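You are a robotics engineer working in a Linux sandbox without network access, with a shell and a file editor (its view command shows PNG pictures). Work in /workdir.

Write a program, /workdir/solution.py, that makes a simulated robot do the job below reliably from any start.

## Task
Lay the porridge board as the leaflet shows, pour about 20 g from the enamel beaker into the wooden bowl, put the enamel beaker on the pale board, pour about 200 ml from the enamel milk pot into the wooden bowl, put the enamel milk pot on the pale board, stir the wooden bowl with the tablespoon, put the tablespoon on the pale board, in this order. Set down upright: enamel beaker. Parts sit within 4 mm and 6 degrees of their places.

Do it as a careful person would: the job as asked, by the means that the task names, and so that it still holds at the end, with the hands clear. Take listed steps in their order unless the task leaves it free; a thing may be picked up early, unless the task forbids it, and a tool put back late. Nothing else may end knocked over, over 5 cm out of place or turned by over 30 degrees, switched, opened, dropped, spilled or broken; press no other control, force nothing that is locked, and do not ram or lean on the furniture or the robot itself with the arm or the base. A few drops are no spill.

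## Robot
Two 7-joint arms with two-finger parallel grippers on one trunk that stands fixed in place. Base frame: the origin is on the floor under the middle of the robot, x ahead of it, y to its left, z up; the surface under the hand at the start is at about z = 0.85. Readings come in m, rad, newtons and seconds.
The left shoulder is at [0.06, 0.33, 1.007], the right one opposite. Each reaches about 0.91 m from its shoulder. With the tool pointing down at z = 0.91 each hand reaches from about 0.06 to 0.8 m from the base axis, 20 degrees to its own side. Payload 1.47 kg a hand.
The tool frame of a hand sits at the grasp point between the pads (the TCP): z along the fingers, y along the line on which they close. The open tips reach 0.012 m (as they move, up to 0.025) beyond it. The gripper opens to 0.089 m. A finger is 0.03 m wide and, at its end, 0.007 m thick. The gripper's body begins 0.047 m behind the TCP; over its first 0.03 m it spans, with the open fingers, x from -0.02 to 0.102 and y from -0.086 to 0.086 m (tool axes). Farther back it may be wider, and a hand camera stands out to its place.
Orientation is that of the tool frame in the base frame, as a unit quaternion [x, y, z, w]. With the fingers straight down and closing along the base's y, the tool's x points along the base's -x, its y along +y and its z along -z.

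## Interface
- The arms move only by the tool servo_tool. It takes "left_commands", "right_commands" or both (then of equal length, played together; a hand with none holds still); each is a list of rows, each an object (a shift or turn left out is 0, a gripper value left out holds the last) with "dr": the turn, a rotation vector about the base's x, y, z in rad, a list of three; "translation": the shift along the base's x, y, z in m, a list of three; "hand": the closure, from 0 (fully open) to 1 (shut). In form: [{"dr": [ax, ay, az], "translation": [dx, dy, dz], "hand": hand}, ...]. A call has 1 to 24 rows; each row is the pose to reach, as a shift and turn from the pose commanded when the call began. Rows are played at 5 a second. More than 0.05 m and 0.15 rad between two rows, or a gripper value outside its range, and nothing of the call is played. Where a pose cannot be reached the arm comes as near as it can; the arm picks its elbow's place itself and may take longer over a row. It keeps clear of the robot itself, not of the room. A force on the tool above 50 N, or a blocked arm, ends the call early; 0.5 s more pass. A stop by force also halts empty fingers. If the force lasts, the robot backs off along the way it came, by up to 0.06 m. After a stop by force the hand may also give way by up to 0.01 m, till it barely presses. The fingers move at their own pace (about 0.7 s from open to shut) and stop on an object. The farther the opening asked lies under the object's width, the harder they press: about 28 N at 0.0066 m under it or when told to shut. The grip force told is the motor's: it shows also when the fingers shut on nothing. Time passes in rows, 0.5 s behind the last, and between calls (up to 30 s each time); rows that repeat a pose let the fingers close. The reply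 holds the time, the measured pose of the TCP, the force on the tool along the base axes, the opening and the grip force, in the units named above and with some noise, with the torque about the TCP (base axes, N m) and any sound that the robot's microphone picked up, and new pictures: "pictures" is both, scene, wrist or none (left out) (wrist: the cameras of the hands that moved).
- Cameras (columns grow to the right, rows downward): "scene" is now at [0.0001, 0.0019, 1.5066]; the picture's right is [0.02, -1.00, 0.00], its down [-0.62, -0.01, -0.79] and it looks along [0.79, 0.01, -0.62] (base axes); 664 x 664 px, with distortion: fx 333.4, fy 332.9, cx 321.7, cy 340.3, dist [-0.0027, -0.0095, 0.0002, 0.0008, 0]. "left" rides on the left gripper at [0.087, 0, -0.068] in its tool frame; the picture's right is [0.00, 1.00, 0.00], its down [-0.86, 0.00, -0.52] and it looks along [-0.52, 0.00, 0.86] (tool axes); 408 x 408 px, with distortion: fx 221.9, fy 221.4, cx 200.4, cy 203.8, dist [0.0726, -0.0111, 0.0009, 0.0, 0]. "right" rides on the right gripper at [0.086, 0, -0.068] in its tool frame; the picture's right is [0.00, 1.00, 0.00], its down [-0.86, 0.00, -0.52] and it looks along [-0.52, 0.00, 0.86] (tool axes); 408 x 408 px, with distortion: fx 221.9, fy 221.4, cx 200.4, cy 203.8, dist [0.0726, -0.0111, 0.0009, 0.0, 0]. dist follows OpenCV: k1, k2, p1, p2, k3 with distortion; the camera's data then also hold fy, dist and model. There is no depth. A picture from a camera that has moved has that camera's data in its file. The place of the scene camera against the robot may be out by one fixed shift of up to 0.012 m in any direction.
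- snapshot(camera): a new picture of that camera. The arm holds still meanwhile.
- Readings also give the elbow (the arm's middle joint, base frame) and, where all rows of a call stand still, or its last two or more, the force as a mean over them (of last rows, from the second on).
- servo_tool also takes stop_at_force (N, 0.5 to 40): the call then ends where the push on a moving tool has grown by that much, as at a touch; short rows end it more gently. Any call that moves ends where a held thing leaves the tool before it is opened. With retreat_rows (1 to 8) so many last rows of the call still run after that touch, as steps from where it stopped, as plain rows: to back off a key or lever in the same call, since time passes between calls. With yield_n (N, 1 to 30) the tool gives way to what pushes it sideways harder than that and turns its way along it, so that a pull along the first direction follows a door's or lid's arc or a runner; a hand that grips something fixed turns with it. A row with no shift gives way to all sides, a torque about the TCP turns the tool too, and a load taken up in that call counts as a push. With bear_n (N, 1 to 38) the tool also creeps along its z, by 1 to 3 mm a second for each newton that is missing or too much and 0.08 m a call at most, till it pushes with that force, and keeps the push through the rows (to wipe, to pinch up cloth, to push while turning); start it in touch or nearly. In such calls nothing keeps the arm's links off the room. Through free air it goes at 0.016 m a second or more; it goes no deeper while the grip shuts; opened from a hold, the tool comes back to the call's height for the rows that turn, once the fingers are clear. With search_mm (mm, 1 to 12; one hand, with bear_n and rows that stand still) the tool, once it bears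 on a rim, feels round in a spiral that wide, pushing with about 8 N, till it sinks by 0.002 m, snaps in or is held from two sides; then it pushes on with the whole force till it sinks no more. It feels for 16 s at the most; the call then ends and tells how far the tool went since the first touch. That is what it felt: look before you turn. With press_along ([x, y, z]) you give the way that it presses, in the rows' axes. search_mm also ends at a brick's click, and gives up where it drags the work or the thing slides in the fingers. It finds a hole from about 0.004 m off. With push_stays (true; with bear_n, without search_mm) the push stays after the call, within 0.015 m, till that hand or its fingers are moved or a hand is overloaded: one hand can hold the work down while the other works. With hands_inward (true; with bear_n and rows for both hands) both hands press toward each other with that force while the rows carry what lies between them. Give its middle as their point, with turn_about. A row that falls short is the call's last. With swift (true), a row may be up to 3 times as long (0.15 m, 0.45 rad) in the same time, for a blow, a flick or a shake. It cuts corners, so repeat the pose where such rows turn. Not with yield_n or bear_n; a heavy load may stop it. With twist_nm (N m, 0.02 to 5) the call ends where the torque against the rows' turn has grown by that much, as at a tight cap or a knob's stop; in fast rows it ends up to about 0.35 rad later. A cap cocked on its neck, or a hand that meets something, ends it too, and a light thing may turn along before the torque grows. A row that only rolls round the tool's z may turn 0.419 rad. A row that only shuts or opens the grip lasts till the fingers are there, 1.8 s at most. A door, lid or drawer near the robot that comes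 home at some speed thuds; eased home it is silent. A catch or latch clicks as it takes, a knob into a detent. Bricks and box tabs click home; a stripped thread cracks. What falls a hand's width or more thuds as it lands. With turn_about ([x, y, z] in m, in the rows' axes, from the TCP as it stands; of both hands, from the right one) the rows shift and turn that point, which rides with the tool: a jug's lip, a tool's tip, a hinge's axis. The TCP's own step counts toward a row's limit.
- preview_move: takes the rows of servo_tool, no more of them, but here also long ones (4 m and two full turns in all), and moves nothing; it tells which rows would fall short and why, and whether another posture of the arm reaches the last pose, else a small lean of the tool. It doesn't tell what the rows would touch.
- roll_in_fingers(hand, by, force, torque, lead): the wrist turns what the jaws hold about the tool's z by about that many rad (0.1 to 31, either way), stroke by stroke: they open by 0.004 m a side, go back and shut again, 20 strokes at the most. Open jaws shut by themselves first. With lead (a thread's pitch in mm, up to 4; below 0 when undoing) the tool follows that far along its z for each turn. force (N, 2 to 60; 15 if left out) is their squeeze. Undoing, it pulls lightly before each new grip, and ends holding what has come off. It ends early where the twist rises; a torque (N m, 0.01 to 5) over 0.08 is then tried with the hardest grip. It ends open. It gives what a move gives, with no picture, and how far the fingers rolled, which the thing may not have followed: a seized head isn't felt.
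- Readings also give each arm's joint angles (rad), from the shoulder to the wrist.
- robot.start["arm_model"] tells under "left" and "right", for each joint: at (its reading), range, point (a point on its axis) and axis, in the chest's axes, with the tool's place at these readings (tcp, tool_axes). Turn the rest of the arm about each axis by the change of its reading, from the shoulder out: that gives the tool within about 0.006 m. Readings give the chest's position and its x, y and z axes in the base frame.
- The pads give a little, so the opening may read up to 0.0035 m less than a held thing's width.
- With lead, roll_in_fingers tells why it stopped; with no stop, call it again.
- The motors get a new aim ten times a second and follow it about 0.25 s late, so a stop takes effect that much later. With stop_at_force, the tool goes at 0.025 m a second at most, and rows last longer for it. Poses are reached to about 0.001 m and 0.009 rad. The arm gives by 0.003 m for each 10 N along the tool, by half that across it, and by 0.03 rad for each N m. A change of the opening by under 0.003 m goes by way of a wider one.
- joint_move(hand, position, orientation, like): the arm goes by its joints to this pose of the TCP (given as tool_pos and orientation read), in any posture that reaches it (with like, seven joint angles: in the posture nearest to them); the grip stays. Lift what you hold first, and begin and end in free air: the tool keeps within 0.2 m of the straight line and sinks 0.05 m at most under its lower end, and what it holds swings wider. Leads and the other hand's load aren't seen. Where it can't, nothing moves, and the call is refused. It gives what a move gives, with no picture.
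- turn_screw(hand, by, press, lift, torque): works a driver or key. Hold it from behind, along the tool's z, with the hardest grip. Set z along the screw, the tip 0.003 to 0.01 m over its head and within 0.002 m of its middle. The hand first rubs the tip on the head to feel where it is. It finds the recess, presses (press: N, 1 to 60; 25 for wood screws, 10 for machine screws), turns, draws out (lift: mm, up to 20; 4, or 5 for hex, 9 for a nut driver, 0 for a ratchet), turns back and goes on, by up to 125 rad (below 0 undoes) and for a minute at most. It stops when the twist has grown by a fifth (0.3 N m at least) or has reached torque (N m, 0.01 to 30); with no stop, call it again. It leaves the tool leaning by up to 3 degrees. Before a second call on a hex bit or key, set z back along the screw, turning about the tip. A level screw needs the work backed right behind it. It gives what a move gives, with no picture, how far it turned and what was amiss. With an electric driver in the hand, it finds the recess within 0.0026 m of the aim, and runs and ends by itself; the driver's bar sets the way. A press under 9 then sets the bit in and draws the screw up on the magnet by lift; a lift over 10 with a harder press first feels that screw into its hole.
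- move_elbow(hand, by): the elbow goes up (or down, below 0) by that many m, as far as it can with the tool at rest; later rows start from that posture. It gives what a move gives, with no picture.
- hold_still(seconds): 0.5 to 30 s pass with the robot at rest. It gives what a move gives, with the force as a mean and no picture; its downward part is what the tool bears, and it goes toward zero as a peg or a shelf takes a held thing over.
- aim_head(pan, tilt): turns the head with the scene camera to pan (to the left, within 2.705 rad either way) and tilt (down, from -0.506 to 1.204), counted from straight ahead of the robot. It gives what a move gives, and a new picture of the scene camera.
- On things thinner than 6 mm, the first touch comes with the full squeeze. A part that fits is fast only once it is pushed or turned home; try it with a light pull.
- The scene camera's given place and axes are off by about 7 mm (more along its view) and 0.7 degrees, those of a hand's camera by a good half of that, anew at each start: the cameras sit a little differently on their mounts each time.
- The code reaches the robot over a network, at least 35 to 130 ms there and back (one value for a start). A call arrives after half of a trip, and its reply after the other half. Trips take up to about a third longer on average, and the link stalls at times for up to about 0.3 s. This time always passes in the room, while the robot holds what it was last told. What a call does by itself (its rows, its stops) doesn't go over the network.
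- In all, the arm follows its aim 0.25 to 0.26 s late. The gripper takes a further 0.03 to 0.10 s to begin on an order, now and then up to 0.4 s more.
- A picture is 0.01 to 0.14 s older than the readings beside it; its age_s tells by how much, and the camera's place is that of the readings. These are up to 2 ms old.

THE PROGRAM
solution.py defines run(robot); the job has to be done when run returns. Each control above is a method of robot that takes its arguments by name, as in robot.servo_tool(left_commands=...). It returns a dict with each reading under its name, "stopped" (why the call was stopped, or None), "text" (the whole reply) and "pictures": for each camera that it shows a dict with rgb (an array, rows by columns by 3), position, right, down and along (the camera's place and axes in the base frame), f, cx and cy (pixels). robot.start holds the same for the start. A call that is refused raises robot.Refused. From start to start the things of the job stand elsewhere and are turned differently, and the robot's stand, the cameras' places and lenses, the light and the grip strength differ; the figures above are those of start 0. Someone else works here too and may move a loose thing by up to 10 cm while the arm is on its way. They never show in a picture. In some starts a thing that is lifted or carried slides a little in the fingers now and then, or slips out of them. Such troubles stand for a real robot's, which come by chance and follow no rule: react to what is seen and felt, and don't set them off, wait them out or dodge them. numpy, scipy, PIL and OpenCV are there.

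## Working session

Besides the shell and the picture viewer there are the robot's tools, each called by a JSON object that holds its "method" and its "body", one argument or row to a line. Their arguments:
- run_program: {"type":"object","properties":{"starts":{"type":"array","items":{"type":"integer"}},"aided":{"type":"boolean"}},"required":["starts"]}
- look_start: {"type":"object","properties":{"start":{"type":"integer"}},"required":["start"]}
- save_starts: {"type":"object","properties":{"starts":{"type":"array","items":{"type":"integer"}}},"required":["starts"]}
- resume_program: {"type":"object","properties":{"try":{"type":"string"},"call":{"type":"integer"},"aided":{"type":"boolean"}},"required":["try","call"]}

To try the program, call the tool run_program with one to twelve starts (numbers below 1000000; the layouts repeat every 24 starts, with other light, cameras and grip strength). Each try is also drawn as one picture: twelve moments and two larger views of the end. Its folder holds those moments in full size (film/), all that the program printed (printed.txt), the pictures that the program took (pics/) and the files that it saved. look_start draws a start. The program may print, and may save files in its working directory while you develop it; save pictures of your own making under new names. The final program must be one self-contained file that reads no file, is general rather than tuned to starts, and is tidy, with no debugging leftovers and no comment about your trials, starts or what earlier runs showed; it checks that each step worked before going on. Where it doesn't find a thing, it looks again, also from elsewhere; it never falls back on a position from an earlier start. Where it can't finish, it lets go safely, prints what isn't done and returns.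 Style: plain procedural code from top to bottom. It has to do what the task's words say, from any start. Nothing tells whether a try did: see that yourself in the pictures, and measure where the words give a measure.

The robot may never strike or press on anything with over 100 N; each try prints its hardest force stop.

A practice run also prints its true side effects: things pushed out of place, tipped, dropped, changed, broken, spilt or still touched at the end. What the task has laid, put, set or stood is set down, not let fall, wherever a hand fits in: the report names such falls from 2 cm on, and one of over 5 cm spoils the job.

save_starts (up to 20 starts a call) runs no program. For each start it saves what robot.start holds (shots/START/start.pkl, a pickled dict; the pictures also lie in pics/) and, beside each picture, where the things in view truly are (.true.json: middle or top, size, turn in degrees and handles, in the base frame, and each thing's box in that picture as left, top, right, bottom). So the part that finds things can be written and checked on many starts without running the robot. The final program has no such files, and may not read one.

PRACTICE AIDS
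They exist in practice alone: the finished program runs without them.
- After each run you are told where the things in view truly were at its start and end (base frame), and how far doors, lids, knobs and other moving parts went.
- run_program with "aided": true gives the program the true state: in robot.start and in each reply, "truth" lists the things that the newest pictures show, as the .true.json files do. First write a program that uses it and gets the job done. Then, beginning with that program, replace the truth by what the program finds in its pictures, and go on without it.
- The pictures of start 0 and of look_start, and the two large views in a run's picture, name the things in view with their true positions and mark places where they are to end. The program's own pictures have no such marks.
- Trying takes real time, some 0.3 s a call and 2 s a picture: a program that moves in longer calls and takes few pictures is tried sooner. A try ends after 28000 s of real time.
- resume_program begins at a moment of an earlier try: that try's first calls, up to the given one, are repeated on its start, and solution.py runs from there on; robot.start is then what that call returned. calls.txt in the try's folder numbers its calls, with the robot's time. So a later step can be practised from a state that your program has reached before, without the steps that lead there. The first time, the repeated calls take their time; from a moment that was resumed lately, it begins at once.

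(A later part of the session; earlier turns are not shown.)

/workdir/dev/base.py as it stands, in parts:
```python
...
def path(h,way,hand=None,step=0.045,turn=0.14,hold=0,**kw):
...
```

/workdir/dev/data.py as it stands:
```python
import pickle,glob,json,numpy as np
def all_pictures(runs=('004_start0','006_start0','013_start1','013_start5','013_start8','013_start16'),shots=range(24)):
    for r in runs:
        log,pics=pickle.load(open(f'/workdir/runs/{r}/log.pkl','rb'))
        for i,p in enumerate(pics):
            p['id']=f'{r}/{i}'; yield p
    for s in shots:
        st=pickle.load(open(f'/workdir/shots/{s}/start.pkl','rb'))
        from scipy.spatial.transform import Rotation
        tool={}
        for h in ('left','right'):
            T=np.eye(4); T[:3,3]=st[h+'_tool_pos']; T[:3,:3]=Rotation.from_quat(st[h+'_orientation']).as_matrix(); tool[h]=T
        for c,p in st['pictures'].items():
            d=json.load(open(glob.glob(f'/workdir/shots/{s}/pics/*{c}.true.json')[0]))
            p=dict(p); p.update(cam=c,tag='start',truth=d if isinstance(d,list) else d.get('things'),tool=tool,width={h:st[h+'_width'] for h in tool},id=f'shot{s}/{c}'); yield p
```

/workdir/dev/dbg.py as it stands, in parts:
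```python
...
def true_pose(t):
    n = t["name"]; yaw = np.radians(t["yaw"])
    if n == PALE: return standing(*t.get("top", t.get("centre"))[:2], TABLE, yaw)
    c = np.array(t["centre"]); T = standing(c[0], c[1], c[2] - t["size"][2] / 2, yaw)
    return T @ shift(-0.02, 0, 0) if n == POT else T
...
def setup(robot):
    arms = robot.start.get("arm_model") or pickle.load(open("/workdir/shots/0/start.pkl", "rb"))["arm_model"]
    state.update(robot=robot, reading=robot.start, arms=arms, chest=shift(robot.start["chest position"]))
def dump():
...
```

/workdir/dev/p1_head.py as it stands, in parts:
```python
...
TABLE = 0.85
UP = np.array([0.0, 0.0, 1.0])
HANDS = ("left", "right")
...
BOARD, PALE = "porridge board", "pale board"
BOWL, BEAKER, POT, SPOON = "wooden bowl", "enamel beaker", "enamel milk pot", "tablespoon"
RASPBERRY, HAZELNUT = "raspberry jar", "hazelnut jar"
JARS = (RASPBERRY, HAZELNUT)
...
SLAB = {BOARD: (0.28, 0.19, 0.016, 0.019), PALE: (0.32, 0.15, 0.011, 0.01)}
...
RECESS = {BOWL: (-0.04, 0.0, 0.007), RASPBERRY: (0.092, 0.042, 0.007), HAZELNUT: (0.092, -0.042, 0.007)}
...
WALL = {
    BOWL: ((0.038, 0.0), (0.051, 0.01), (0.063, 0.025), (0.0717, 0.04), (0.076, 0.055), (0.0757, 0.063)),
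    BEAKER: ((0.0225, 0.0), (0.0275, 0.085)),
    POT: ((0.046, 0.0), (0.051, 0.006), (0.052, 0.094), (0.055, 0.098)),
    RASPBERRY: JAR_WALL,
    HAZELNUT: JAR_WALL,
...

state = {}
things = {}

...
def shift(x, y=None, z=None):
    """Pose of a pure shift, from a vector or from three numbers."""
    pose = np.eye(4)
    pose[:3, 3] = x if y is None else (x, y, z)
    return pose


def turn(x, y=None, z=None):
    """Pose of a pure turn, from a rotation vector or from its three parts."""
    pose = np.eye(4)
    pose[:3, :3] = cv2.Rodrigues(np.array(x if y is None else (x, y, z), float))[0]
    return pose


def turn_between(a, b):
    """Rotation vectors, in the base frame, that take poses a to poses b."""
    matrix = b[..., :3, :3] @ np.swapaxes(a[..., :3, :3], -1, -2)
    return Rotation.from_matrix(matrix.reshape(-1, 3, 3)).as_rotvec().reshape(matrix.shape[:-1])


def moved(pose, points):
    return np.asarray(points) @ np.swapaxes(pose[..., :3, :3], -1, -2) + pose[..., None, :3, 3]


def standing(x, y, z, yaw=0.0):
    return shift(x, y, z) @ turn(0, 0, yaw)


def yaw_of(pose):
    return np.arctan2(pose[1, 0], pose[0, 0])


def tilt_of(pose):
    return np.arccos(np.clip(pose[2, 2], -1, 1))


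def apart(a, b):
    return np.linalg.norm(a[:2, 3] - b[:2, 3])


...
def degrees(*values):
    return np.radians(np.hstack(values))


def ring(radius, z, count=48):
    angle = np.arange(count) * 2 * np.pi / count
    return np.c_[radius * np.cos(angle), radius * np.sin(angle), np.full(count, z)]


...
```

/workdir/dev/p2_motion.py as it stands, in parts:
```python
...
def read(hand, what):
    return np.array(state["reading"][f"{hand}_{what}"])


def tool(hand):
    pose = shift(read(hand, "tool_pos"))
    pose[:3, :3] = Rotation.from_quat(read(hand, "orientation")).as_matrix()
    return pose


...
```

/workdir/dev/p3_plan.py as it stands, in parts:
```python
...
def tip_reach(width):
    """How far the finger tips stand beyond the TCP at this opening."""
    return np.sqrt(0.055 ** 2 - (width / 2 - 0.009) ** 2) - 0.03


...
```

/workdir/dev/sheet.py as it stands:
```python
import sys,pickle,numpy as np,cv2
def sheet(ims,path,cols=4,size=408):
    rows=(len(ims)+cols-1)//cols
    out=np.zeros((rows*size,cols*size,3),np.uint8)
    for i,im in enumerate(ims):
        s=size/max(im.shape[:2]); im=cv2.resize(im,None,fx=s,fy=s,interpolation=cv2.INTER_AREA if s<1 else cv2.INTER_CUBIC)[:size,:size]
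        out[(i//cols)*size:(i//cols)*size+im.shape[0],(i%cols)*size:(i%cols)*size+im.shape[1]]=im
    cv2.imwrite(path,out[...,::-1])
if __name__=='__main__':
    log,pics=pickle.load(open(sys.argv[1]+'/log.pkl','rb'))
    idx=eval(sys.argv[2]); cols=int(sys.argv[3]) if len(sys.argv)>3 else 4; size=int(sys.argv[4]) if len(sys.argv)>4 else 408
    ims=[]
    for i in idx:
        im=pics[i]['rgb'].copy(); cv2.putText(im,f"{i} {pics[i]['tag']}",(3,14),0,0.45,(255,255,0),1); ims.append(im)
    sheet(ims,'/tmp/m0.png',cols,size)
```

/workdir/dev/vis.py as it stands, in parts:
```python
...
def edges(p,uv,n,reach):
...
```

View /tmp/m0.png

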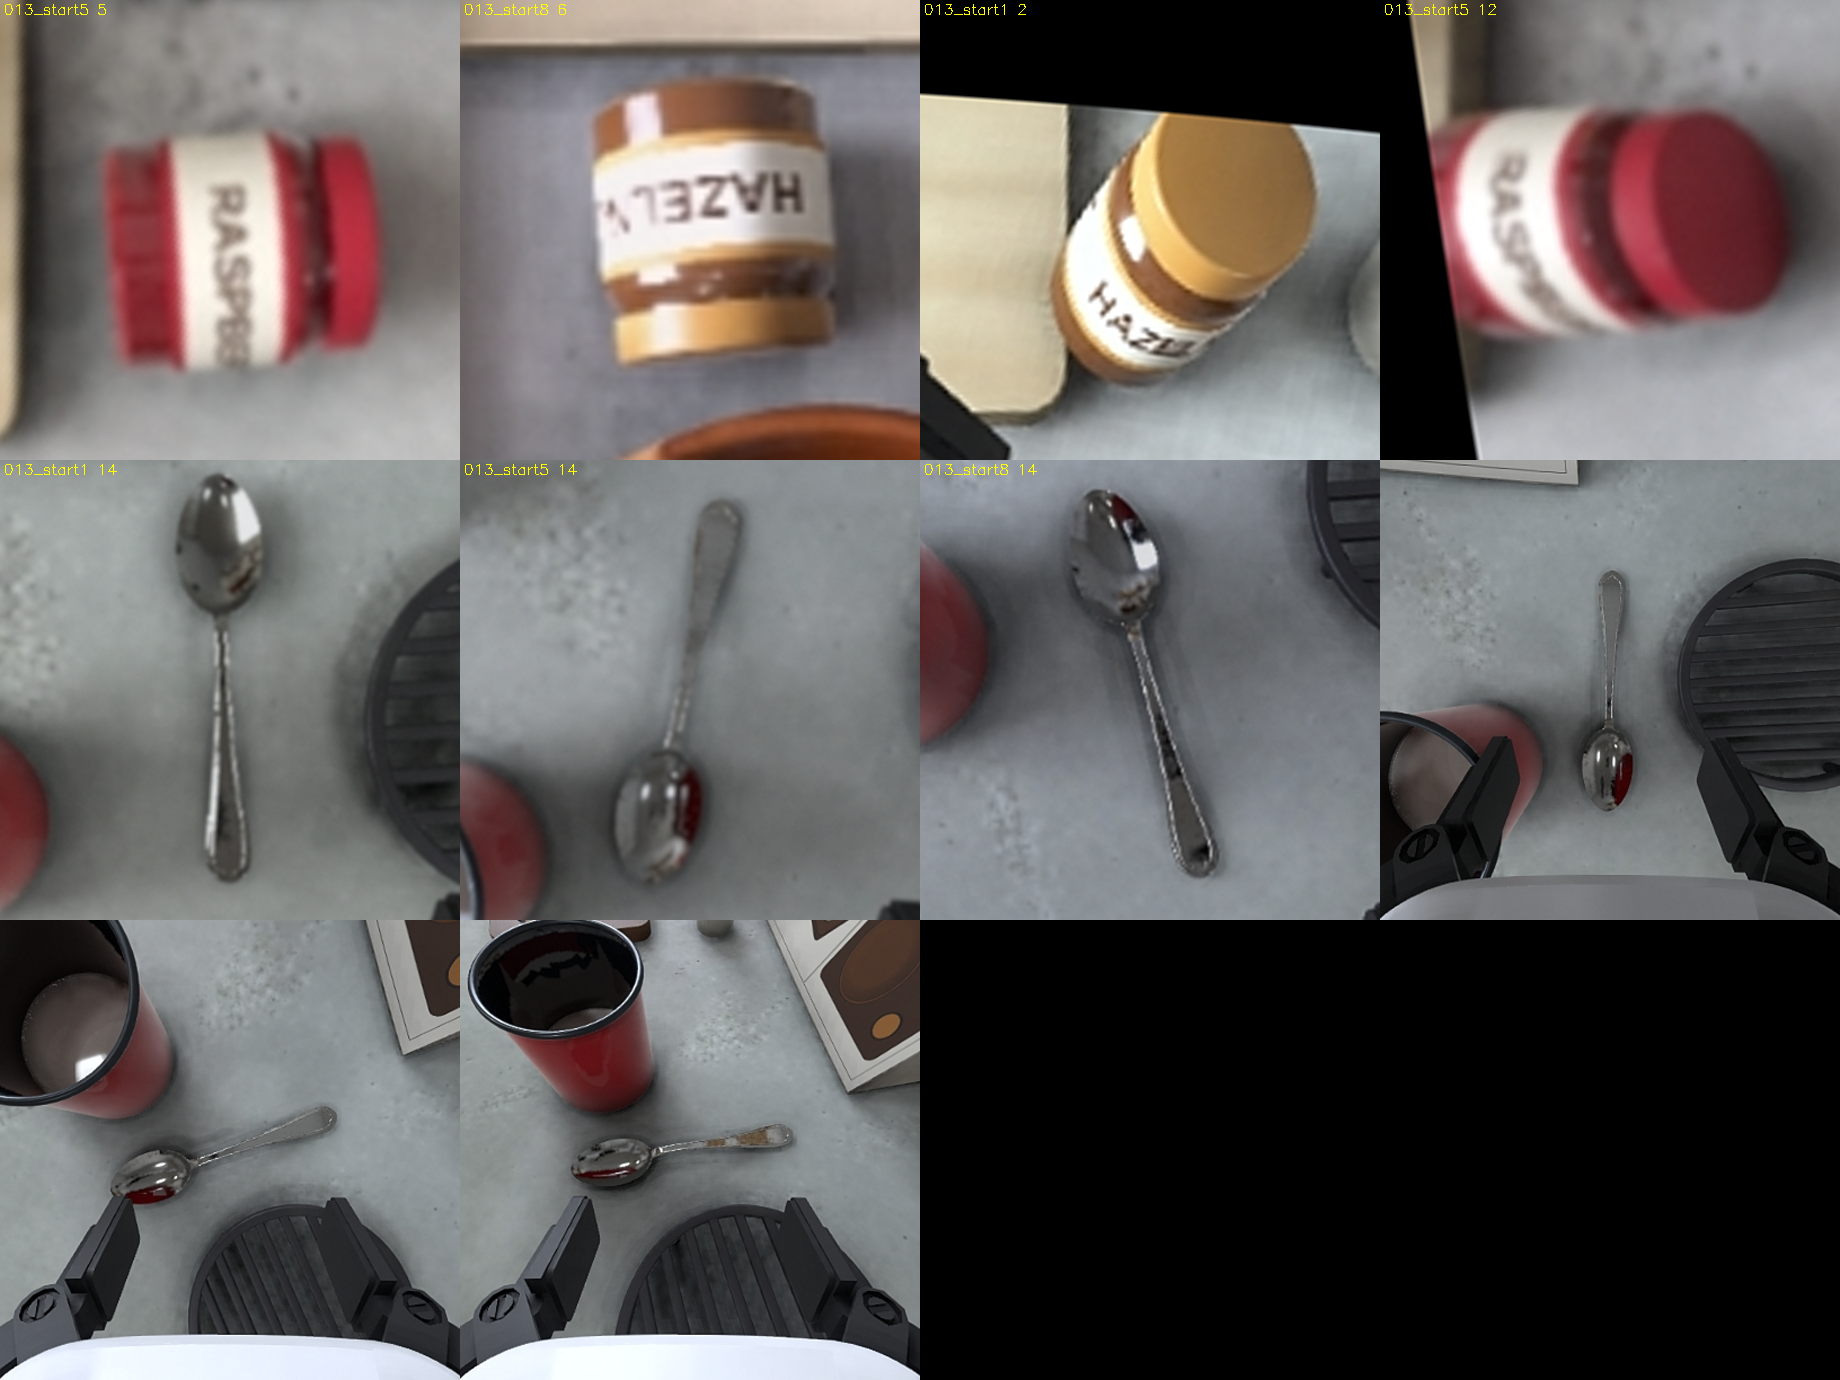

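```bash
cd /workdir; cat > dev/p4_see.py <<'EOF'
# ---------------------------------------------------------------- how things look

# Range of log(red / green), log(green / blue) and log brightness of each colour, counted from the table's.
COLOURS = {
    "brown": ((0.23, 0.12, -1.4), (0.36, 0.28, -0.45)),
    "pale": ((0.055, 0.13, -0.7), (0.13, 0.22, 0.5)),
    "orange": ((0.36, 0.33, -2.5), (0.95, 0.95, -0.3)),
    "red": ((0.6, -0.35, -2.0), (2.5, 0.05, 0.1)),
    "ochre": ((0.24, 0.42, -0.85), (0.36, 0.62, 0.3)),
    "light": ((-0.04, -0.04, -0.55), (0.2, 0.17, 1.0)),
    "black": ((-0.2, -0.2, -4.0), (0.25, 0.15, -1.0)),
    "blue": ((-0.7, -0.7, -1.6), (-0.08, -0.1, 0.2)),
}
LAYERS = [*COLOURS, "steel"]
DIRECTIONS = 6


def slab_ring(name, grow, z):
    length, width, _, radius = SLAB[name]
    points = ring(radius + grow, z, 32) @ turn(0, 0, np.pi / 32)[:3, :3]
    return points + np.sign(points) * (length / 2 - radius, width / 2 - radius, 0)


def top_patch(colour, *points):
    points = np.concatenate(points)
    return colour, points, np.tile(UP, (len(points), 1))


def side_patch(colour, radius, *heights, facing=1):
    points = np.concatenate([ring(radius, z, 16) for z in heights])
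    return colour, points, facing * points * (1, 1, 0) / radius


def appearance(name):
    """Convex shapes whose silhouettes show as edges, and coloured patches; the first of each is the main one."""
    if name in SLAB:
        length, width, height, _ = SLAB[name]
        shapes = [np.r_[slab_ring(name, 0, 0), slab_ring(name, 0, height)]]
        grid = np.array([(x * (length / 2 - 0.01), y * (width / 2 - 0.01), height) for x in np.linspace(-1, 1, 9)
                         for y in np.linspace(-1, 1, 5) if max(abs(x), abs(y)) == 1])
        if name == PALE:
            return shapes, [top_patch("pale", grid, grid * (0.5, 0.4, 1))]
        shapes += [ring(0.017, 0.0005, 24) + RECESS[jar] for jar in JARS]
        discs = [top_patch(colour, ring(0.009, 0, 6) + RECESS[jar]) for jar, colour in zip(JARS, ("red", "ochre"))]
        return shapes, [top_patch("brown", grid), *discs]
    if name == SPOON:
        bowl = ring(1, 0, 24) * (0.034, 0.02, 0) + (0.065, 0, 0)
        bowl[:, 2] = np.interp(bowl[:, 0], (0.031, 0.099), (0.011, 0.014))
        spine = np.array([(x, 0, z) for x, _, z in HANDLE])
        handle = np.array([(x, side * y, z) for x, y, z in HANDLE for side in (-1, 1)])
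        middle = np.r_[spine[1:], (spine[1:] + spine[:-1]) / 2]
        return [bowl, handle], [top_patch("steel", bowl[::2] * (0.7, 0.7, 1) + (0.02, 0, 0)), top_patch("steel", middle)]
    shapes = [np.concatenate([ring(*level) for level in WALL[name]]), ring(*WALL[name][-1])]
    if name == BOWL:
        return shapes[:1], [top_patch("orange", ring(0.067, 0.06, 20), ring(0.04, 0.06, 8)), side_patch("orange", 0.07, 0.04)]
    if name == POT:
        handle = np.array([(0.072, 0, 0.088), (0.083, 0, 0.082), (0.09, 0, 0.066), (0.083, 0, 0.048)])
        return shapes, [top_patch("black", ring(0.05, 0.094, 20)), side_patch("red", 0.051, 0.03, 0.07),
                        ("red", handle, np.tile(UP, (4, 1)))]
    if name == BEAKER:
        return shapes, [top_patch("blue", ring(0.0263, 0.0845, 16)), side_patch("light", 0.025, 0.03, 0.065)]
    lid = "red" if name == RASPBERRY else "ochre"
    top, side = top_patch(lid, ring(0.018, 0.052, 10), ring(0.008, 0.052, 3)), side_patch(lid, 0.0225, 0.047)
    return shapes, [(lid, np.r_[top[1], side[1]], np.r_[top[2], side[2]]), side_patch("light", 0.024, 0.017, 0.028)]


# ---------------------------------------------------------------- pictures


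def take_picture(camera):
    raw = state["robot"].snapshot(camera=camera)["pictures"][camera]
    return develop(raw, camera)


def develop(raw, camera):
    """The picture undistorted, with its camera's data, where the grippers were, and how well each pixel
    matches each colour and each direction of edge."""
    matrix = np.array([[raw["f"], 0, raw["cx"]], [0, raw.get("fy", raw["f"]), raw["cy"]], [0, 0, 1]])
    size = raw["rgb"].shape[1::-1]
    lookup = cv2.initUndistortRectifyMap(matrix, np.array(raw.get("dist", np.zeros(5))), None, matrix, size, cv2.CV_32FC1)
    rgb = cv2.GaussianBlur(cv2.remap(raw["rgb"].astype(np.float32), *lookup, cv2.INTER_CUBIC), (0, 0), 0.7)
    inside = cv2.erode(cv2.remap(np.ones(size[::-1], np.uint8), *lookup, cv2.INTER_NEAREST), np.ones((7, 7)),
                       borderValue=0)
    pose = shift(raw["position"])
    pose[:3, :3] = Rotation.from_matrix(np.c_[raw["right"], raw["down"], raw["along"]]).as_matrix()

    logs = np.log(np.maximum(rgb, 0) + 8)
    tones = cv2.transform(logs, np.array([[1, -1, 0], [0, 1, -1], [1 / 3, 1 / 3, 1 / 3]]))
    samples = tones[::4, ::4].reshape(-1, 3)
    samples = samples[samples[:, 2] >= min(np.log(60), np.median(samples[:, 2]))]
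    grey = np.zeros(3)
    for spread in (0.12, 0.08, 0.05, 0.05):
        weights = np.exp(-0.5 * ((samples[:, :2] - grey[:2]) ** 2).sum(1) / spread ** 2) + 1e-9
        grey = weights @ samples / weights.sum()
    tones = ((tones - grey) / SOFT).astype(np.float32)
    layers = []
    for low, high in COLOURS.values():
        excess = tones - np.clip(tones, np.float32(low / SOFT), np.float32(high / SOFT))
        layers.append(np.exp(-0.5 * cv2.transform(excess * excess, np.ones((1, 3)))))
    light = logs.mean(2)
    around = cv2.resize(cv2.medianBlur(np.uint8(40 * light[2::4, 2::4]), 15), size) / 40
    layers.append(np.abs(light - around) / 0.16 - 0.4)
    across, down = cv2.Sobel(logs, -1, 1, 0, scale=1 / 8), cv2.Sobel(logs, -1, 0, 1, scale=1 / 8)
    xx, xy, yy = (cv2.transform(a * b, np.ones((1, 3)) / 3) for a, b in ((across, across), (across, down), (down, down)))
    for angle in np.arange(DIRECTIONS) * np.pi / DIRECTIONS:
        c, s = float(np.cos(2 * angle)), float(np.sin(2 * angle))
        strength = np.sqrt(np.maximum((xx - yy) * c + 2 * xy * s - 0.3 * (xx + yy), 0))
        layers.append(cv2.GaussianBlur(cv2.dilate(np.minimum(strength / 0.05, 1), np.ones((2, 2))), (0, 0), 0.8))
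    return {"camera": camera, "pose": pose, "matrix": matrix, "rgb": rgb, "inside": inside,
            "layers": np.array([np.uint8(255 * np.clip(layer, 0, 1)) for layer in layers]),
            "hands": {hand: (tool(hand), float(read(hand, "width"))) for hand in HANDS}}


def nudge(change):
    return shift(change[:3]) @ turn(change[3:])


def eye(picture, error=None):
    """Pose of the picture's camera, with its mounting error put right."""
    return picture["pose"] @ nudge(state["errors"][picture["camera"]] if error is None else error)


def lens(picture, error=None):
    return picture["matrix"] @ np.linalg.inv(eye(picture, error))[:3]


def pixels(view, points):
    seen = points @ view[:, :3].T + view[:, 3]
    return seen[..., :2] / np.maximum(seen[..., 2:], 0.01)


def outline(view, shape, gap, most=400):
    """Points on a convex shape's silhouette, evenly spaced in the picture, and their outward normals there."""
    flat = pixels(view, shape)
    first = cv2.convexHull(flat.astype(np.float32), returnPoints=False).ravel()
    second = np.append(first[1:], first[0])
    sides = flat[second] - flat[first]
    lengths = np.hypot(*sides.T) + 1e-9
    ends = np.cumsum(lengths)
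    way = np.arange(0, ends[-1], max(gap, ends[-1] / most))
    side = np.searchsorted(ends, way, "right")
    rest = ((ends[side] - way) / lengths[side])[:, None]
    return shape[first[side]] * rest + shape[second[side]] * (1 - rest), (sides / lengths[:, None])[side, ::-1] * (1, -1)


def paint_out(mask, view, points):
    if (points @ view[2, :3] + view[2, 3]).max() > 0.03:
        hull = cv2.convexHull(np.int32(np.clip(pixels(view, points), -4000, 4000)))
        cv2.fillConvexPoly(mask, hull, 0)
        cv2.polylines(mask, [hull], True, 0, 5)


def open_view(picture, name, pose=None):
    """Mask of the pixels in which neither a gripper nor another thing hides the named thing at this pose."""
    mask, view, place = picture["inside"].copy(), lens(picture), eye(picture)[:3, 3]
    for hand, (hand_pose, width) in picture["hands"].items():
        for part in gripper_parts(width, hand != picture["camera"]):
            paint_out(mask, view, moved(hand_pose, part))
    for other, other_pose in things.items():
        if other != name and other not in SLAB:
            shapes = [moved(other_pose, shape) for shape in state["looks"][other][0]]
            nearer = pose is None or name in SLAB or (
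                np.linalg.norm(shapes[0].mean(0) - place) < np.linalg.norm(middle(name, pose) - place))
            for shape in shapes if nearer else ():
                paint_out(mask, view, shape)
    return mask


def gripper_parts(width, whole):
    """Convex parts of a gripper in its tool frame: as its own camera sees it, or the whole with the wrist."""
    def section(x, near, far, z):
        return [(front * x, y, z) for front in (-1, 1) for y in (near, far)]

    tip, half = tip_reach(width), width / 2
    pad = section(0.015, half, half + 0.007, tip) + section(0.016, half, half + 0.015, tip - 0.04)
    link = section(0.018, half, half + 0.033, tip - 0.04) + section(0.019, 0.005, 0.07, -0.075)
    parts = [np.array(part) * (1, side, 1) for part in (pad, link) for side in (-1, 1)]
    if whole:
        parts.append(np.r_[ring(0.06, -0.08, 8), ring(0.065, -0.3, 8)])
        parts.append(np.r_[ring(0.03, -0.045, 6), ring(0.03, -0.11, 6)] + (0.08, 0, 0))
    return parts + [np.array(section(0.04, -0.07, 0.07, -0.087) + section(0.03, -0.07, 0.07, -0.1))]


def middle(name, pose):
    return pose[:3, 3] + pose[:3, 2] * (WALL[name][-1][1] / 2 if name in WALL else 0.008)


def gather(image, spots):
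    """Values of an image (or of a stack of them) at pixels; pixels beyond it read its border."""
    spots = np.clip(np.rint(spots).astype(int), 0, np.array(image.shape[:-3:-1]) - 1)
    return spots[..., 1] * image.shape[-1] + spots[..., 0]


def likeness(name, pose, picture, mask, slides=np.zeros((1, 3))):
    """How much the picture looks like the thing at pose, slid by each of slides, and the share of it in view."""
    shapes, patches = state["looks"][name]
    view, centre = lens(picture), middle(name, pose)
    place = (eye(picture)[:3, 3] - pose[:3, 3]) @ pose[:3, :3]
    offsets = (pixels(view, centre + slides) - pixels(view, centre))[:, None]
    view = view @ pose
    traces = [outline(view, shape, 3, 28) for shape in shapes]
    spots, normals = pixels(view, np.concatenate([t[0] for t in traces])), np.concatenate([t[1] for t in traces])
    direction = np.rint(np.arctan2(normals[:, 1], normals[:, 0]) / np.pi * DIRECTIONS).astype(int) % DIRECTIONS
    outer = len(spots) if name == SPOON else len(traces[0][0])
    margin = max(3.0, (0.014 if name in SLAB else 0.008) * picture["matrix"][0, 0] / np.linalg.norm(place))
    signs = [(len(LAYERS) + direction, spots, 1.0),
             (LAYERS.index(patches[0][0]), spots[:outer] + margin * normals[:outer], -1.0)]
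    for number, (colour, points, facing) in enumerate(patches):
        toward = place - points
        shown = (toward * facing).sum(1) > 0.2 * np.linalg.norm(toward, axis=1)
        if shown.sum() >= 3:
            signs.append((LAYERS.index(colour), pixels(view, points[shown]), 0.5 if number else 1.5))
    total, share = 0.0, 0.0
    for layer, spots, weight in signs:
        index = gather(mask, spots + offsets)
        match = picture["layers"].ravel()[index + layer * mask.size] / np.float32(255)
        free = mask.ravel()[index]
        match = np.where(free, match if weight > 0 else 1 - match, 0.4).mean(1)
        total, share = total + abs(weight) * np.log(0.04 + 0.96 * match), share + abs(weight) * free.mean(1)
    weights = sum(abs(sign[2]) for sign in signs)
    return np.exp(total / weights), share / weights


def edges_near(picture, mask, spots, normals, reach):
    """The strongest edge across each spot of an outline, whether there is one, and whether the spot is in view."""
    steps = np.arange(-reach - 1, reach + 1.01, 0.5)
    profile = 0
    for aside in (-1.2, 0, 1.2):
        line = np.float32((spots + aside * normals[:, ::-1] * (-1, 1))[:, None] + normals[:, None] * steps[:, None])
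        profile = profile + cv2.remap(picture["rgb"], line[..., 0], line[..., 1], cv2.INTER_CUBIC) / 3
    slope, steps = np.linalg.norm(profile[:, 2:] - profile[:, :-2], axis=2), steps[1:-1]
    peaks = (slope[:, 1:-1] >= slope[:, :-2]) & (slope[:, 1:-1] >= slope[:, 2:])
    best = np.argmax(peaks * slope[:, 1:-1] * np.exp(-0.5 * (steps[1:-1] / reach) ** 2), 1) + 1
    before, top, after = (slope[np.arange(len(best)), best + k] for k in (-1, 0, 1))
    distance = steps[best] + 0.25 * (before - after) / np.minimum(before - 2 * top + after, -1e-6)
    free = mask.ravel()[gather(mask, spots)] > 0
    return spots + normals * distance[:, None], free & (top >= before) & (top >= after) & (top > 4), free


def fit(poses, pictures, freedom, reaches=(5, 3, 2), cameras=()):
    """Poses (a dict by name) that lay the things' outlines on the pictures' edges; mends the named cameras too.

    freedom gives how far each pose may plausibly change along and about its own axes. Also returns the share
    of the outlines in view that lies on an edge.
    """
    names = list(poses)
    scale = np.concatenate([freedom[name] for name in names] + [CAMERA_DOUBT] * len(cameras))
    values = np.concatenate([np.zeros(6 * len(names))] + [state["errors"][camera] for camera in cameras])
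    pivots = {name: shift(middle(name, np.eye(4))) for name in names}

    def placed(name, change):
        return poses[name] @ pivots[name] @ nudge(change) @ np.linalg.inv(pivots[name])

    def view_of(picture, name, own):
        return lens(picture, own[6:] if len(own) > 6 else None) @ placed(name, own[:6])

    sights = []
    for picture in pictures:
        for number, name in enumerate(names):
            blocks = [number] + [len(names) + k for k, camera in enumerate(cameras) if camera == picture["camera"]]
            sights.append((picture, name, open_view(picture, name, poses[name]), (6 * np.c_[blocks] + range(6)).ravel()))
    for reach in reaches:
        gaps, slopes, in_view = [np.zeros(0)], [np.zeros((0, len(values)))], 0
        for picture, name, mask, columns in sights:
            view = view_of(picture, name, values[columns])
            if view[2, 3] < 0.02:
                continue
            points, normals = map(np.concatenate, zip(*[outline(view, shape, 4) for shape in state["looks"][name][0]]))
            spots = pixels(view, points)
            found, good, free = edges_near(picture, mask, spots, normals, reach)
            in_view += free.sum()
            slope = np.zeros((good.sum(), len(values)))
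            for column, change in zip(columns, np.diag(1e-3 * scale[columns])):
                changed = pixels(view_of(picture, name, values[columns] + change), points[good])
                slope[:, column] = 1e3 * ((changed - spots[good]) * normals[good]).sum(1)
            gaps.append(((spots - found) * normals).sum(1)[good])
            slopes.append(slope)
        gaps, slopes, step = np.concatenate(gaps), np.concatenate(slopes), np.zeros(len(values))
        for _ in range(12):
            weighted = slopes.T / (1 + ((gaps + slopes @ step) / max(0.4, reach / 6)) ** 2)
            step = -np.linalg.solve(weighted @ slopes + np.eye(len(values)), weighted @ gaps + values / scale)
        values = values + step * scale
    state["errors"].update(zip(cameras, values.reshape(-1, 6)[len(names):]))
    agreed = (np.abs(gaps + slopes @ step) < 1).sum() / max(in_view, 25)
    return {name: placed(name, change) for name, change in zip(names, values.reshape(-1, 6))}, agreed


EOF
python3 - <<'EOF'
s=open('/workdir/dev/p4_see.py').read()
s=s.replace('''LAYERS = [*COLOURS, "steel"]
DIRECTIONS = 6
''','''SOFT = np.array([0.04, 0.04, 0.2])
LAYERS = [*COLOURS, "steel"]
DIRECTIONS = 6
CAMERA_DOUBT = (0.008, 0.008, 0.012, 0.015, 0.015, 0.015)
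# The spoon's handle from its end to its neck, as (x, half width, height).
HANDLE = ((-0.099, 0.002, 0.003), (-0.094, 0.008, 0.003), (-0.082, 0.01, 0.004), (-0.05, 0.0075, 0.008),
          (-0.02, 0.0048, 0.013), (0.01, 0.003, 0.017), (0.028, 0.003, 0.014))
''')
open('/workdir/dev/p4_see.py','w').write(s)
EOF
cat > dev/off.py <<'EOF'
import sys,time; sys.path.insert(0,'/workdir/dev')
for f in ('p1_head','p2_motion','p3_plan','p4_see','p5_find','dbg'):
    try: exec(compile(open(f'/workdir/dev/{f}.py').read(),f+'.py','exec'))
    except FileNotFoundError: pass
from data import *
from sheet import sheet
NAMES=(BOARD,PALE,BOWL,POT,RASPBERRY,HAZELNUT,BEAKER,SPOON)
class R0: start=pickle.load(open('/workdir/shots/0/start.pkl','rb'))
setup(R0); state['looks']={n:appearance(n) for n in NAMES}
def reset(): state['errors']={c:np.zeros(6) for c in ('left','right','scene')}; things.clear()
reset()
def dev(p):
    r=dict(R0.start)
    for h in HANDS:
        r[h+'_tool_pos']=p['tool'][h][:3,3]; r[h+'_orientation']=Rotation.from_matrix(p['tool'][h][:3,:3]).as_quat(); r[h+'_width']=p['width'][h]
    state['reading']=r; q=develop(p,p['cam']); q['id']=p.get('id'); q['tag']=p['tag']; return q
def truth(p): return {t['name']:true_pose(t) for t in p['truth'] if t['name'] in NAMES}
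def load(run): return pickle.load(open(f'/workdir/runs/{run}/log.pkl','rb'))[1]
def show(pic,poses,k=2,mask=None):
    im=np.clip(pic['rgb'],0,255).astype(np.uint8)
    if mask is not None: im=np.where(mask[...,None]>0,im,im//2+np.uint8([0,0,90]))
    im=cv2.resize(im,None,fx=k,fy=k,interpolation=cv2.INTER_CUBIC)
    for n,T in poses.items():
        v=lens(pic)@T
        if v[2,3]<0.02: continue
        for s in state['looks'][n][0]:
            for u,w in (pixels(v,outline(v,s,3)[0])+0.5)*k-0.5: cv2.circle(im,(int(round(u)),int(round(w))),0 if k>2 else 1,(0,255,0),-1)
    return im
EOF
cat > /tmp/t8.py <<'EOF'
exec(open('/workdir/dev/off.py').read())
ims=[]
for run,idx in (('013_start1',[0,1,2,3,9,10,11]),('013_start5',[0,1,2,3,9,10,11]),('013_start8',[0,1,2,3,9,10,11])):
    reset(); P=load(run); t=time.time(); pics=[dev(P[i]) for i in idx]; print('dev',time.time()-t)
    T=truth(P[0]); things.update(T); t=time.time()
    fr={n:(0.02,0.02,1e-5,1e-5,1e-5,0.05) for n in SLAB}
    r,ag=fit({n:T[n] for n in SLAB},pics,fr,(10,8,5,3,2,2),('left','right','scene')); print(time.time()-t,ag,state['errors'])
    for n in r: print(n,(r[n]-T[n])[:3,3]*1000,np.degrees(yaw_of(r[n])-yaw_of(T[n])))
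    things.update(r)
    for p in (pics[0],pics[3],pics[4],dev(P[13])): ims.append(show(p,things,mask=open_view(p,BOARD,things[BOARD])))
sheet(ims,'/tmp/m0.png',4,480)
EOF
python3 /tmp/t8.py
```

```text
dev 1.4120607376098633
0.5190036296844482 0.9296362552176506 {'left': array([-0.0034,  0.0048, -0.003 , -0.0035,  0.0009, -0.0079]), 'right': array([ 0.0033,  0.0021,  0.0053, -0.0044,  0.0011,  0.0019]), 'scene': array([ 0.0072,  0.0085, -0.0111,  0.007 ,  0.0075,  0.0061])}
porridge board [-0.1992  0.0511 -0.0001] 0.00893375521670846
pale board [ 5.3797  0.5545 -0.0001] 0.09322958927824972
dev 0.9586122035980225
0.40165257453918457 0.8750703432751828 {'left': array([-0.002 , -0.0034,  0.0061,  0.0039, -0.0029, -0.0021]), 'right': array([ 0.003 ,  0.    , -0.0031, -0.0084,  0.0002, -0.0072]), 'scene': array([ 0.0026,  0.0081, -0.0006,  0.0053,  0.0051,  0.0039])}
porridge board [-0.5953 -1.1058 -0.001 ] 0.0641883183836927
pale board [5.7716 1.9959 0.0002] 0.6358152509157042
dev 0.7925150394439697
0.4059107303619385 0.9202387411828541 {'left': array([-0.0033,  0.0007,  0.0088,  0.0091, -0.0043,  0.0089]), 'right': array([ 0.0007,  0.0004,  0.0008, -0.0047,  0.0015,  0.0056]), 'scene': array([ 0.0077, -0.    , -0.0006,  0.0096,  0.0057,  0.0015])}
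porridge board [-0.9321 -0.7705 -0.0002] 0.12702570389822224
pale board [ 4.7253  0.1737 -0.    ] 0.03964217267556469
```

View /tmp/m0.png

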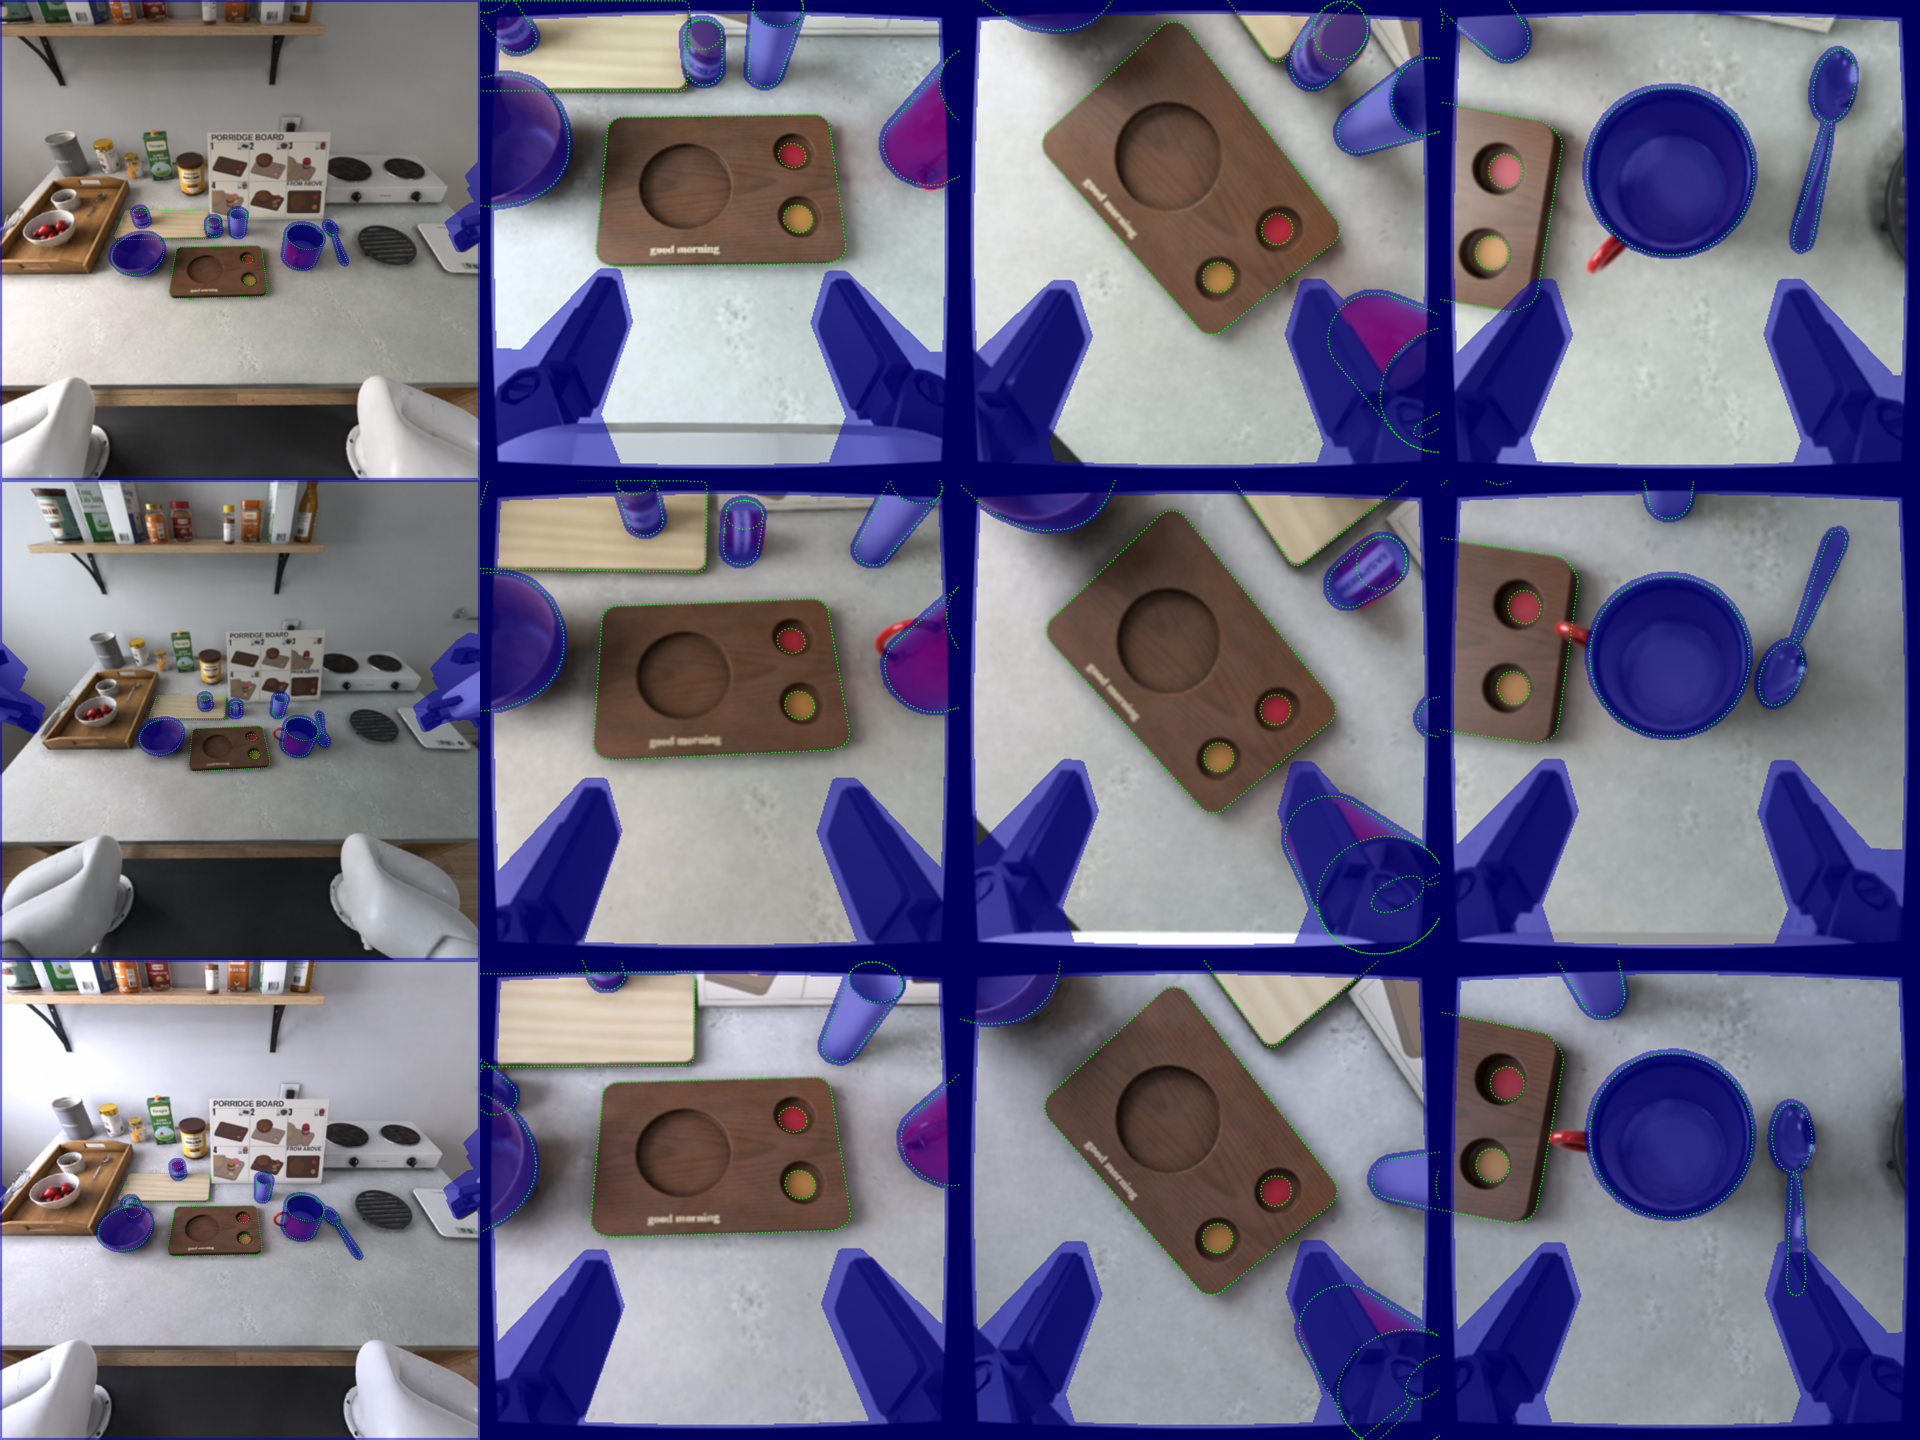

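```bash
cd /workdir; python3 - <<'EOF'
s=open('/workdir/dev/p4_see.py').read()
s=s.replace('''            return shapes, [top_patch("pale", grid, grid * (0.5, 0.4, 1))]''','''            return [slab_ring(name, height)], [top_patch("pale", grid, grid * (0.5, 0.4, 1))]''')
s=s.replace('''        shapes = [np.r_[slab_ring(name, 0, 0), slab_ring(name, 0, height)]]
''','')
s=s.replace('''        shapes += [ring(0.017, 0.0005, 24) + RECESS[jar] for jar in JARS]
''','''        shapes = [np.r_[slab_ring(name, 0), slab_ring(name, height)]] + [ring(0.017, 0.0005, 24) + RECESS[jar] for jar in JARS]
''')
s=s.replace("def slab_ring(name, grow, z):","def slab_ring(name, z):").replace("ring(radius + grow, z, 32)","ring(radius, z, 32)")
s=s.replace('''        handle = np.array([(0.072, 0, 0.088), (0.083, 0, 0.082), (0.09, 0, 0.066), (0.083, 0, 0.048)])
        return shapes, [top_patch("black", ring(0.05, 0.094, 20)), side_patch("red", 0.051, 0.03, 0.07),
                        ("red", handle, np.tile(UP, (4, 1)))]''','''        return shapes, [top_patch("black", ring(0.05, 0.094, 20)), side_patch("red", 0.051, 0.03, 0.07)]''')
s=s.replace('''def side_patch(colour, radius, *heights, facing=1):''','''def side_patch(colour, radius, *heights):''').replace("facing * points * (1, 1, 0) / radius","points * (1, 1, 0) / radius")
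s=s.replace("section(0.04, -0.07, 0.07, -0.087) + section(0.03, -0.07, 0.07, -0.1)","section(0.046, -0.07, 0.07, -0.083) + section(0.04, -0.07, 0.07, -0.095)")
s=s.replace('''    """Values of an image (or of a stack of them) at pixels; pixels beyond it read its border."""''','''    """Flat indices of an image's pixels; pixels beyond it go to its border."""''')
open('/workdir/dev/p4_see.py','w').write(s)
EOF
cat > dev/p5_find.py <<'EOF'
# ---------------------------------------------------------------- finding things


def support(name, points):
    """Height of the surface on which the thing would stand at each of the points."""
    heights = np.full(len(points), TABLE)
    for slab in SLAB:
        if slab in things and name not in SLAB:
            local = moved(np.linalg.inv(things[slab]), points)[:, :2]
            heights[(np.abs(local) < np.array(SLAB[slab][:2]) / 2).all(1)] = TABLE + SLAB[slab][2]
            if slab == BOARD and name in RECESS:
                heights[np.linalg.norm(local - RECESS[name][:2], axis=1) < 0.008] = TABLE + RECESS[name][2]
    return heights


def stances(name):
    """The ways in which a thing may lie on a surface, with its middle over the origin."""
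    if name in (BOARD, PALE, SPOON):
        return [turn(0, 0, yaw) for yaw in degrees(range(0, 180 if name == PALE else 360, 10))]
    lying = shift(0, 0, 0.024) @ turn(0, np.pi / 2, 0) @ shift(0, 0, -0.026)
    return [np.eye(4)] + [turn(0, 0, yaw) @ lying for yaw in degrees(range(0, 360, 30)) if name in JARS]


def freedom(name):
    """How far a first guess at a resting thing's pose may be out, along and about its own axes."""
    if name in JARS:
        return 0.01, 0.01, 0.006, 0.15, 0.15, 1e-6
    return 0.02, 0.02, 1e-6, 1e-6, 1e-6, 1e-6 if name in WALL else 0.1


def hunt(name, picture, mask, area):
    """The few poses within an area (two corners) at which the picture looks most like the thing."""
    step = 0.012 if name in SLAB else 0.006 if name in (BOWL, POT) else 0.004
    (x0, y0), (x1, y1) = area
    grid = np.mgrid[x0:x1:step, y0:y1:step, 0:1].reshape(3, -1).T
    grid[:, 2] = support(name, grid)
    view, distance = lens(picture), np.linalg.norm(grid - eye(picture)[:3, 3], axis=1).min()
    centres = grid + middle(name, np.eye(4))
    spots, size = pixels(view, centres), mask.shape[0]
    radius = 0.08 if name in SLAB else 0.015 if name == SPOON else WALL[name][-1][0] + 0.006
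    width = int(min(2 * radius * picture["matrix"][0, 0] / distance, 120)) + 1
    coloured = cv2.dilate(picture["layers"][LAYERS.index(state["looks"][name][1][0][0])] * mask, np.ones((width, width)))
    hopeful = (centres @ view[2, :3] + view[2, 3] > 0.04) & (np.abs(spots - size / 2) < 0.55 * size).all(1)
    grid = grid[hopeful & (coloured.ravel()[gather(mask, spots)] > 120)]
    tiles = np.floor(grid[:, :2] / np.clip(0.17 * distance, 0.024, 0.12)) @ (1000, 1)
    found = []
    for tile in np.unique(tiles):
        places = grid[tiles == tile]
        centre = places.mean(0)
        for stance in stances(name):
            scores, shares = likeness(name, shift(centre) @ stance, picture, mask, places - centre)
            best = np.argmax(scores * (shares > 0.35))
            found.append((scores[best] * (shares[best] > 0.35), shift(places[best]) @ stance))
    poses = []
    for _, pose in sorted(found, key=lambda entry: -entry[0])[:60]:
        if all(apart(pose, other) > 0.025 or np.linalg.norm(turn_between(pose, other)) > 1 for other in poses):
            poses.append(pose)
    return poses[:3]


def rating(name, pose, pictures, masks, slides=np.zeros((1, 3))):
    """Likeness over all pictures that show the place, for each slide."""
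    total, weight = 0.0, 0.0
    for picture, mask in zip(pictures, masks):
        if (lens(picture) @ np.append(middle(name, pose), 1))[2] > 0.03:
            scores, shares = likeness(name, pose, picture, mask, slides)
            total, weight = total + scores * shares ** 2, weight + shares ** 2
    return (total + 0.3 * 0.02) / (weight + 0.02) * np.ones(len(slides))


def polish(name, pose, pictures, masks):
    """The pose near this one that the pictures are most like, and how like it they are."""
    axes = [axis for axis in (3, 4, 5) if freedom(name)[axis] > 0.05]
    slides = np.mgrid[-2:3, -2:3, 0:1].reshape(3, -1).T * (0.005 if name in SLAB else 0.003)
    for scale in (1.0, 0.6, 0.3):
        pivot = shift(middle(name, np.eye(4)))
        angles = np.eye(6)[axes] * scale * (0.22 if name in JARS else 0.07)
        tries = [pose] + [pose @ pivot @ nudge(change) @ np.linalg.inv(pivot) for change in np.r_[angles, -angles]]
        scores = np.array([rating(name, each, pictures, masks, slides * scale) for each in tries])
        which, slide = np.unravel_index(np.argmax(scores), scores.shape)
        pose = shift(slides[slide] * scale) @ tries[which]
    return pose, scores.max()


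def with_handle(pose, pictures):
    """The pot's pose, turned to where its red handle shows."""
    handle = np.array([(0.07, 0, 0.087), (0.078, 0, 0.085), (0.085, 0, 0.079), (0.09, 0, 0.066), (0.085, 0, 0.05)])
    yaws = degrees(range(0, 360, 3))
    points = moved(np.array([pose @ turn(0, 0, yaw) for yaw in yaws]), handle)
    votes = np.zeros(len(yaws))
    for picture in pictures:
        mask, view = open_view(picture, POT, pose), lens(picture)
        paint_out(mask, view, moved(pose, state["looks"][POT][0][0]))
        index = gather(mask, pixels(view, points))
        red = picture["layers"][LAYERS.index("red")].ravel()[index] / 255
        votes += np.where(mask.ravel()[index], red, 0.35).mean(1)
    votes = sum(np.roll(votes, k) * (3 - abs(k)) for k in range(-2, 3))
    return pose @ turn(0, 0, yaws[np.argmax(votes)])


def upright(name, pose):
    """The pose set straight on the surface under it."""
    centre = middle(name, pose)
    return standing(*centre[:2], support(name, centre[None])[0], yaw_of(pose))


def sharpen(name, pose, pictures):
    """A resting thing's pose fitted to the pictures' edges."""
    pose = fit({name: pose}, pictures, {name: freedom(name)})[0][name]
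    if name not in JARS or tilt_of(pose) < 0.11:
        pose = fit({name: upright(name, pose)}, pictures, {name: freedom(BOWL if name in JARS else name)}, (3, 2))[0][name]
    return with_handle(pose, pictures) if name == POT else pose


def find(name, pictures, area=None, guess=None):
    """Pose of a thing that the pictures show, at a guessed pose or anywhere in an area; else None."""
    masks = [open_view(picture, name) for picture in pictures]
    guesses = [] if guess is None else [guess]
    for picture, mask in zip(pictures, masks) if area else ():
        guesses += [polish(name, pose, [picture], [mask])[0] for pose in hunt(name, picture, mask, area)]
    guesses.sort(key=lambda pose: -rating(name, pose, pictures, masks)[0])
    best, best_score = None, LIKE_ENOUGH
    for pose in guesses[:3]:
        pose = sharpen(name, polish(name, pose, pictures, masks)[0], pictures)
        score = rating(name, pose, pictures, masks)[0]
        debug("   rated", name, round(score, 2), middle(name, pose), round(np.degrees(yaw_of(pose))), round(np.degrees(tilt_of(pose))))
        if score > best_score:
            best, best_score = pose, score
    return best


EOF
cat >> dev/p1_head.py <<'EOF'
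EOF
python3 - <<'EOF'
s=open('/workdir/dev/p1_head.py').read()
s=s.replace('''state = {}
''','''WORKTOP = ((0.22, -0.55), (0.84, 0.55))
LIKE_ENOUGH = 0.5

state = {}
''')
open('/workdir/dev/p1_head.py','w').write(s)
EOF
cat > /tmp/t9.py <<'EOF'
exec(open('/workdir/dev/off.py').read())
LOG=[]
def debug(*a): LOG.append(a)
LIKE_ENOUGH=0.0
from collections import defaultdict
tm=defaultdict(float)
for p in all_pictures(runs=('013_start1','013_start5','013_start8','013_start16')):
    if p['cam']!='scene': continue
    reset(); pic=dev(p); T=truth(p); line=''
    for n in NAMES:
        LOG.clear(); t=time.time(); pose=find(n,[pic],WORKTOP); tm[n]+=time.time()-t
        if pose is None: line+=f' | {n[:4]} none'; continue
        sc=max(l[2] for l in LOG); other=[l[2] for l in LOG if np.linalg.norm(l[3]-middle(n,pose))>0.03]
        if n==BOARD:
            # calibrate on truth
            pass
        if n in T:
            d=np.linalg.norm(middle(n,pose)[:2]-middle(n,T[n])[:2])*1000; dy=(np.degrees(yaw_of(pose)-yaw_of(T[n]))+180)%360-180
            line+=f" | {n[:4] if n[0]!='e' else n[7:11]} {sc:.2f}/{max(other+[0]):.2f} {d:3.0f}"+(f" {dy:4.0f}" if n in (BOARD,SPOON,POT) else f" {np.degrees(tilt_of(pose)):2.0f}" if n in JARS else '')+('!!' if d>30 else '')
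        else: line+=f' | {n[:4]} {sc:.2f} ?'
        if sc>0.45: things[n]=pose
    print(p['id'][-9:],line,flush=True)
print(dict(tm))
EOF
python3 /tmp/t9.py
```

```text
Traceback (most recent call last):
  File "/tmp/t9.py", line 11, in <module>
    LOG.clear(); t=time.time(); pose=find(n,[pic],WORKTOP); tm[n]+=time.time()-t
                                     ~~~~^^^^^^^^^^^^^^^^^
  File "p5_find.py", line 120, in find
  File "p5_find.py", line 51, in hunt
  File "p4_see.py", line 203, in likeness
  File "p4_see.py", line 144, in outline
IndexError: index 34 is out of bounds for axis 0 with size 34
```

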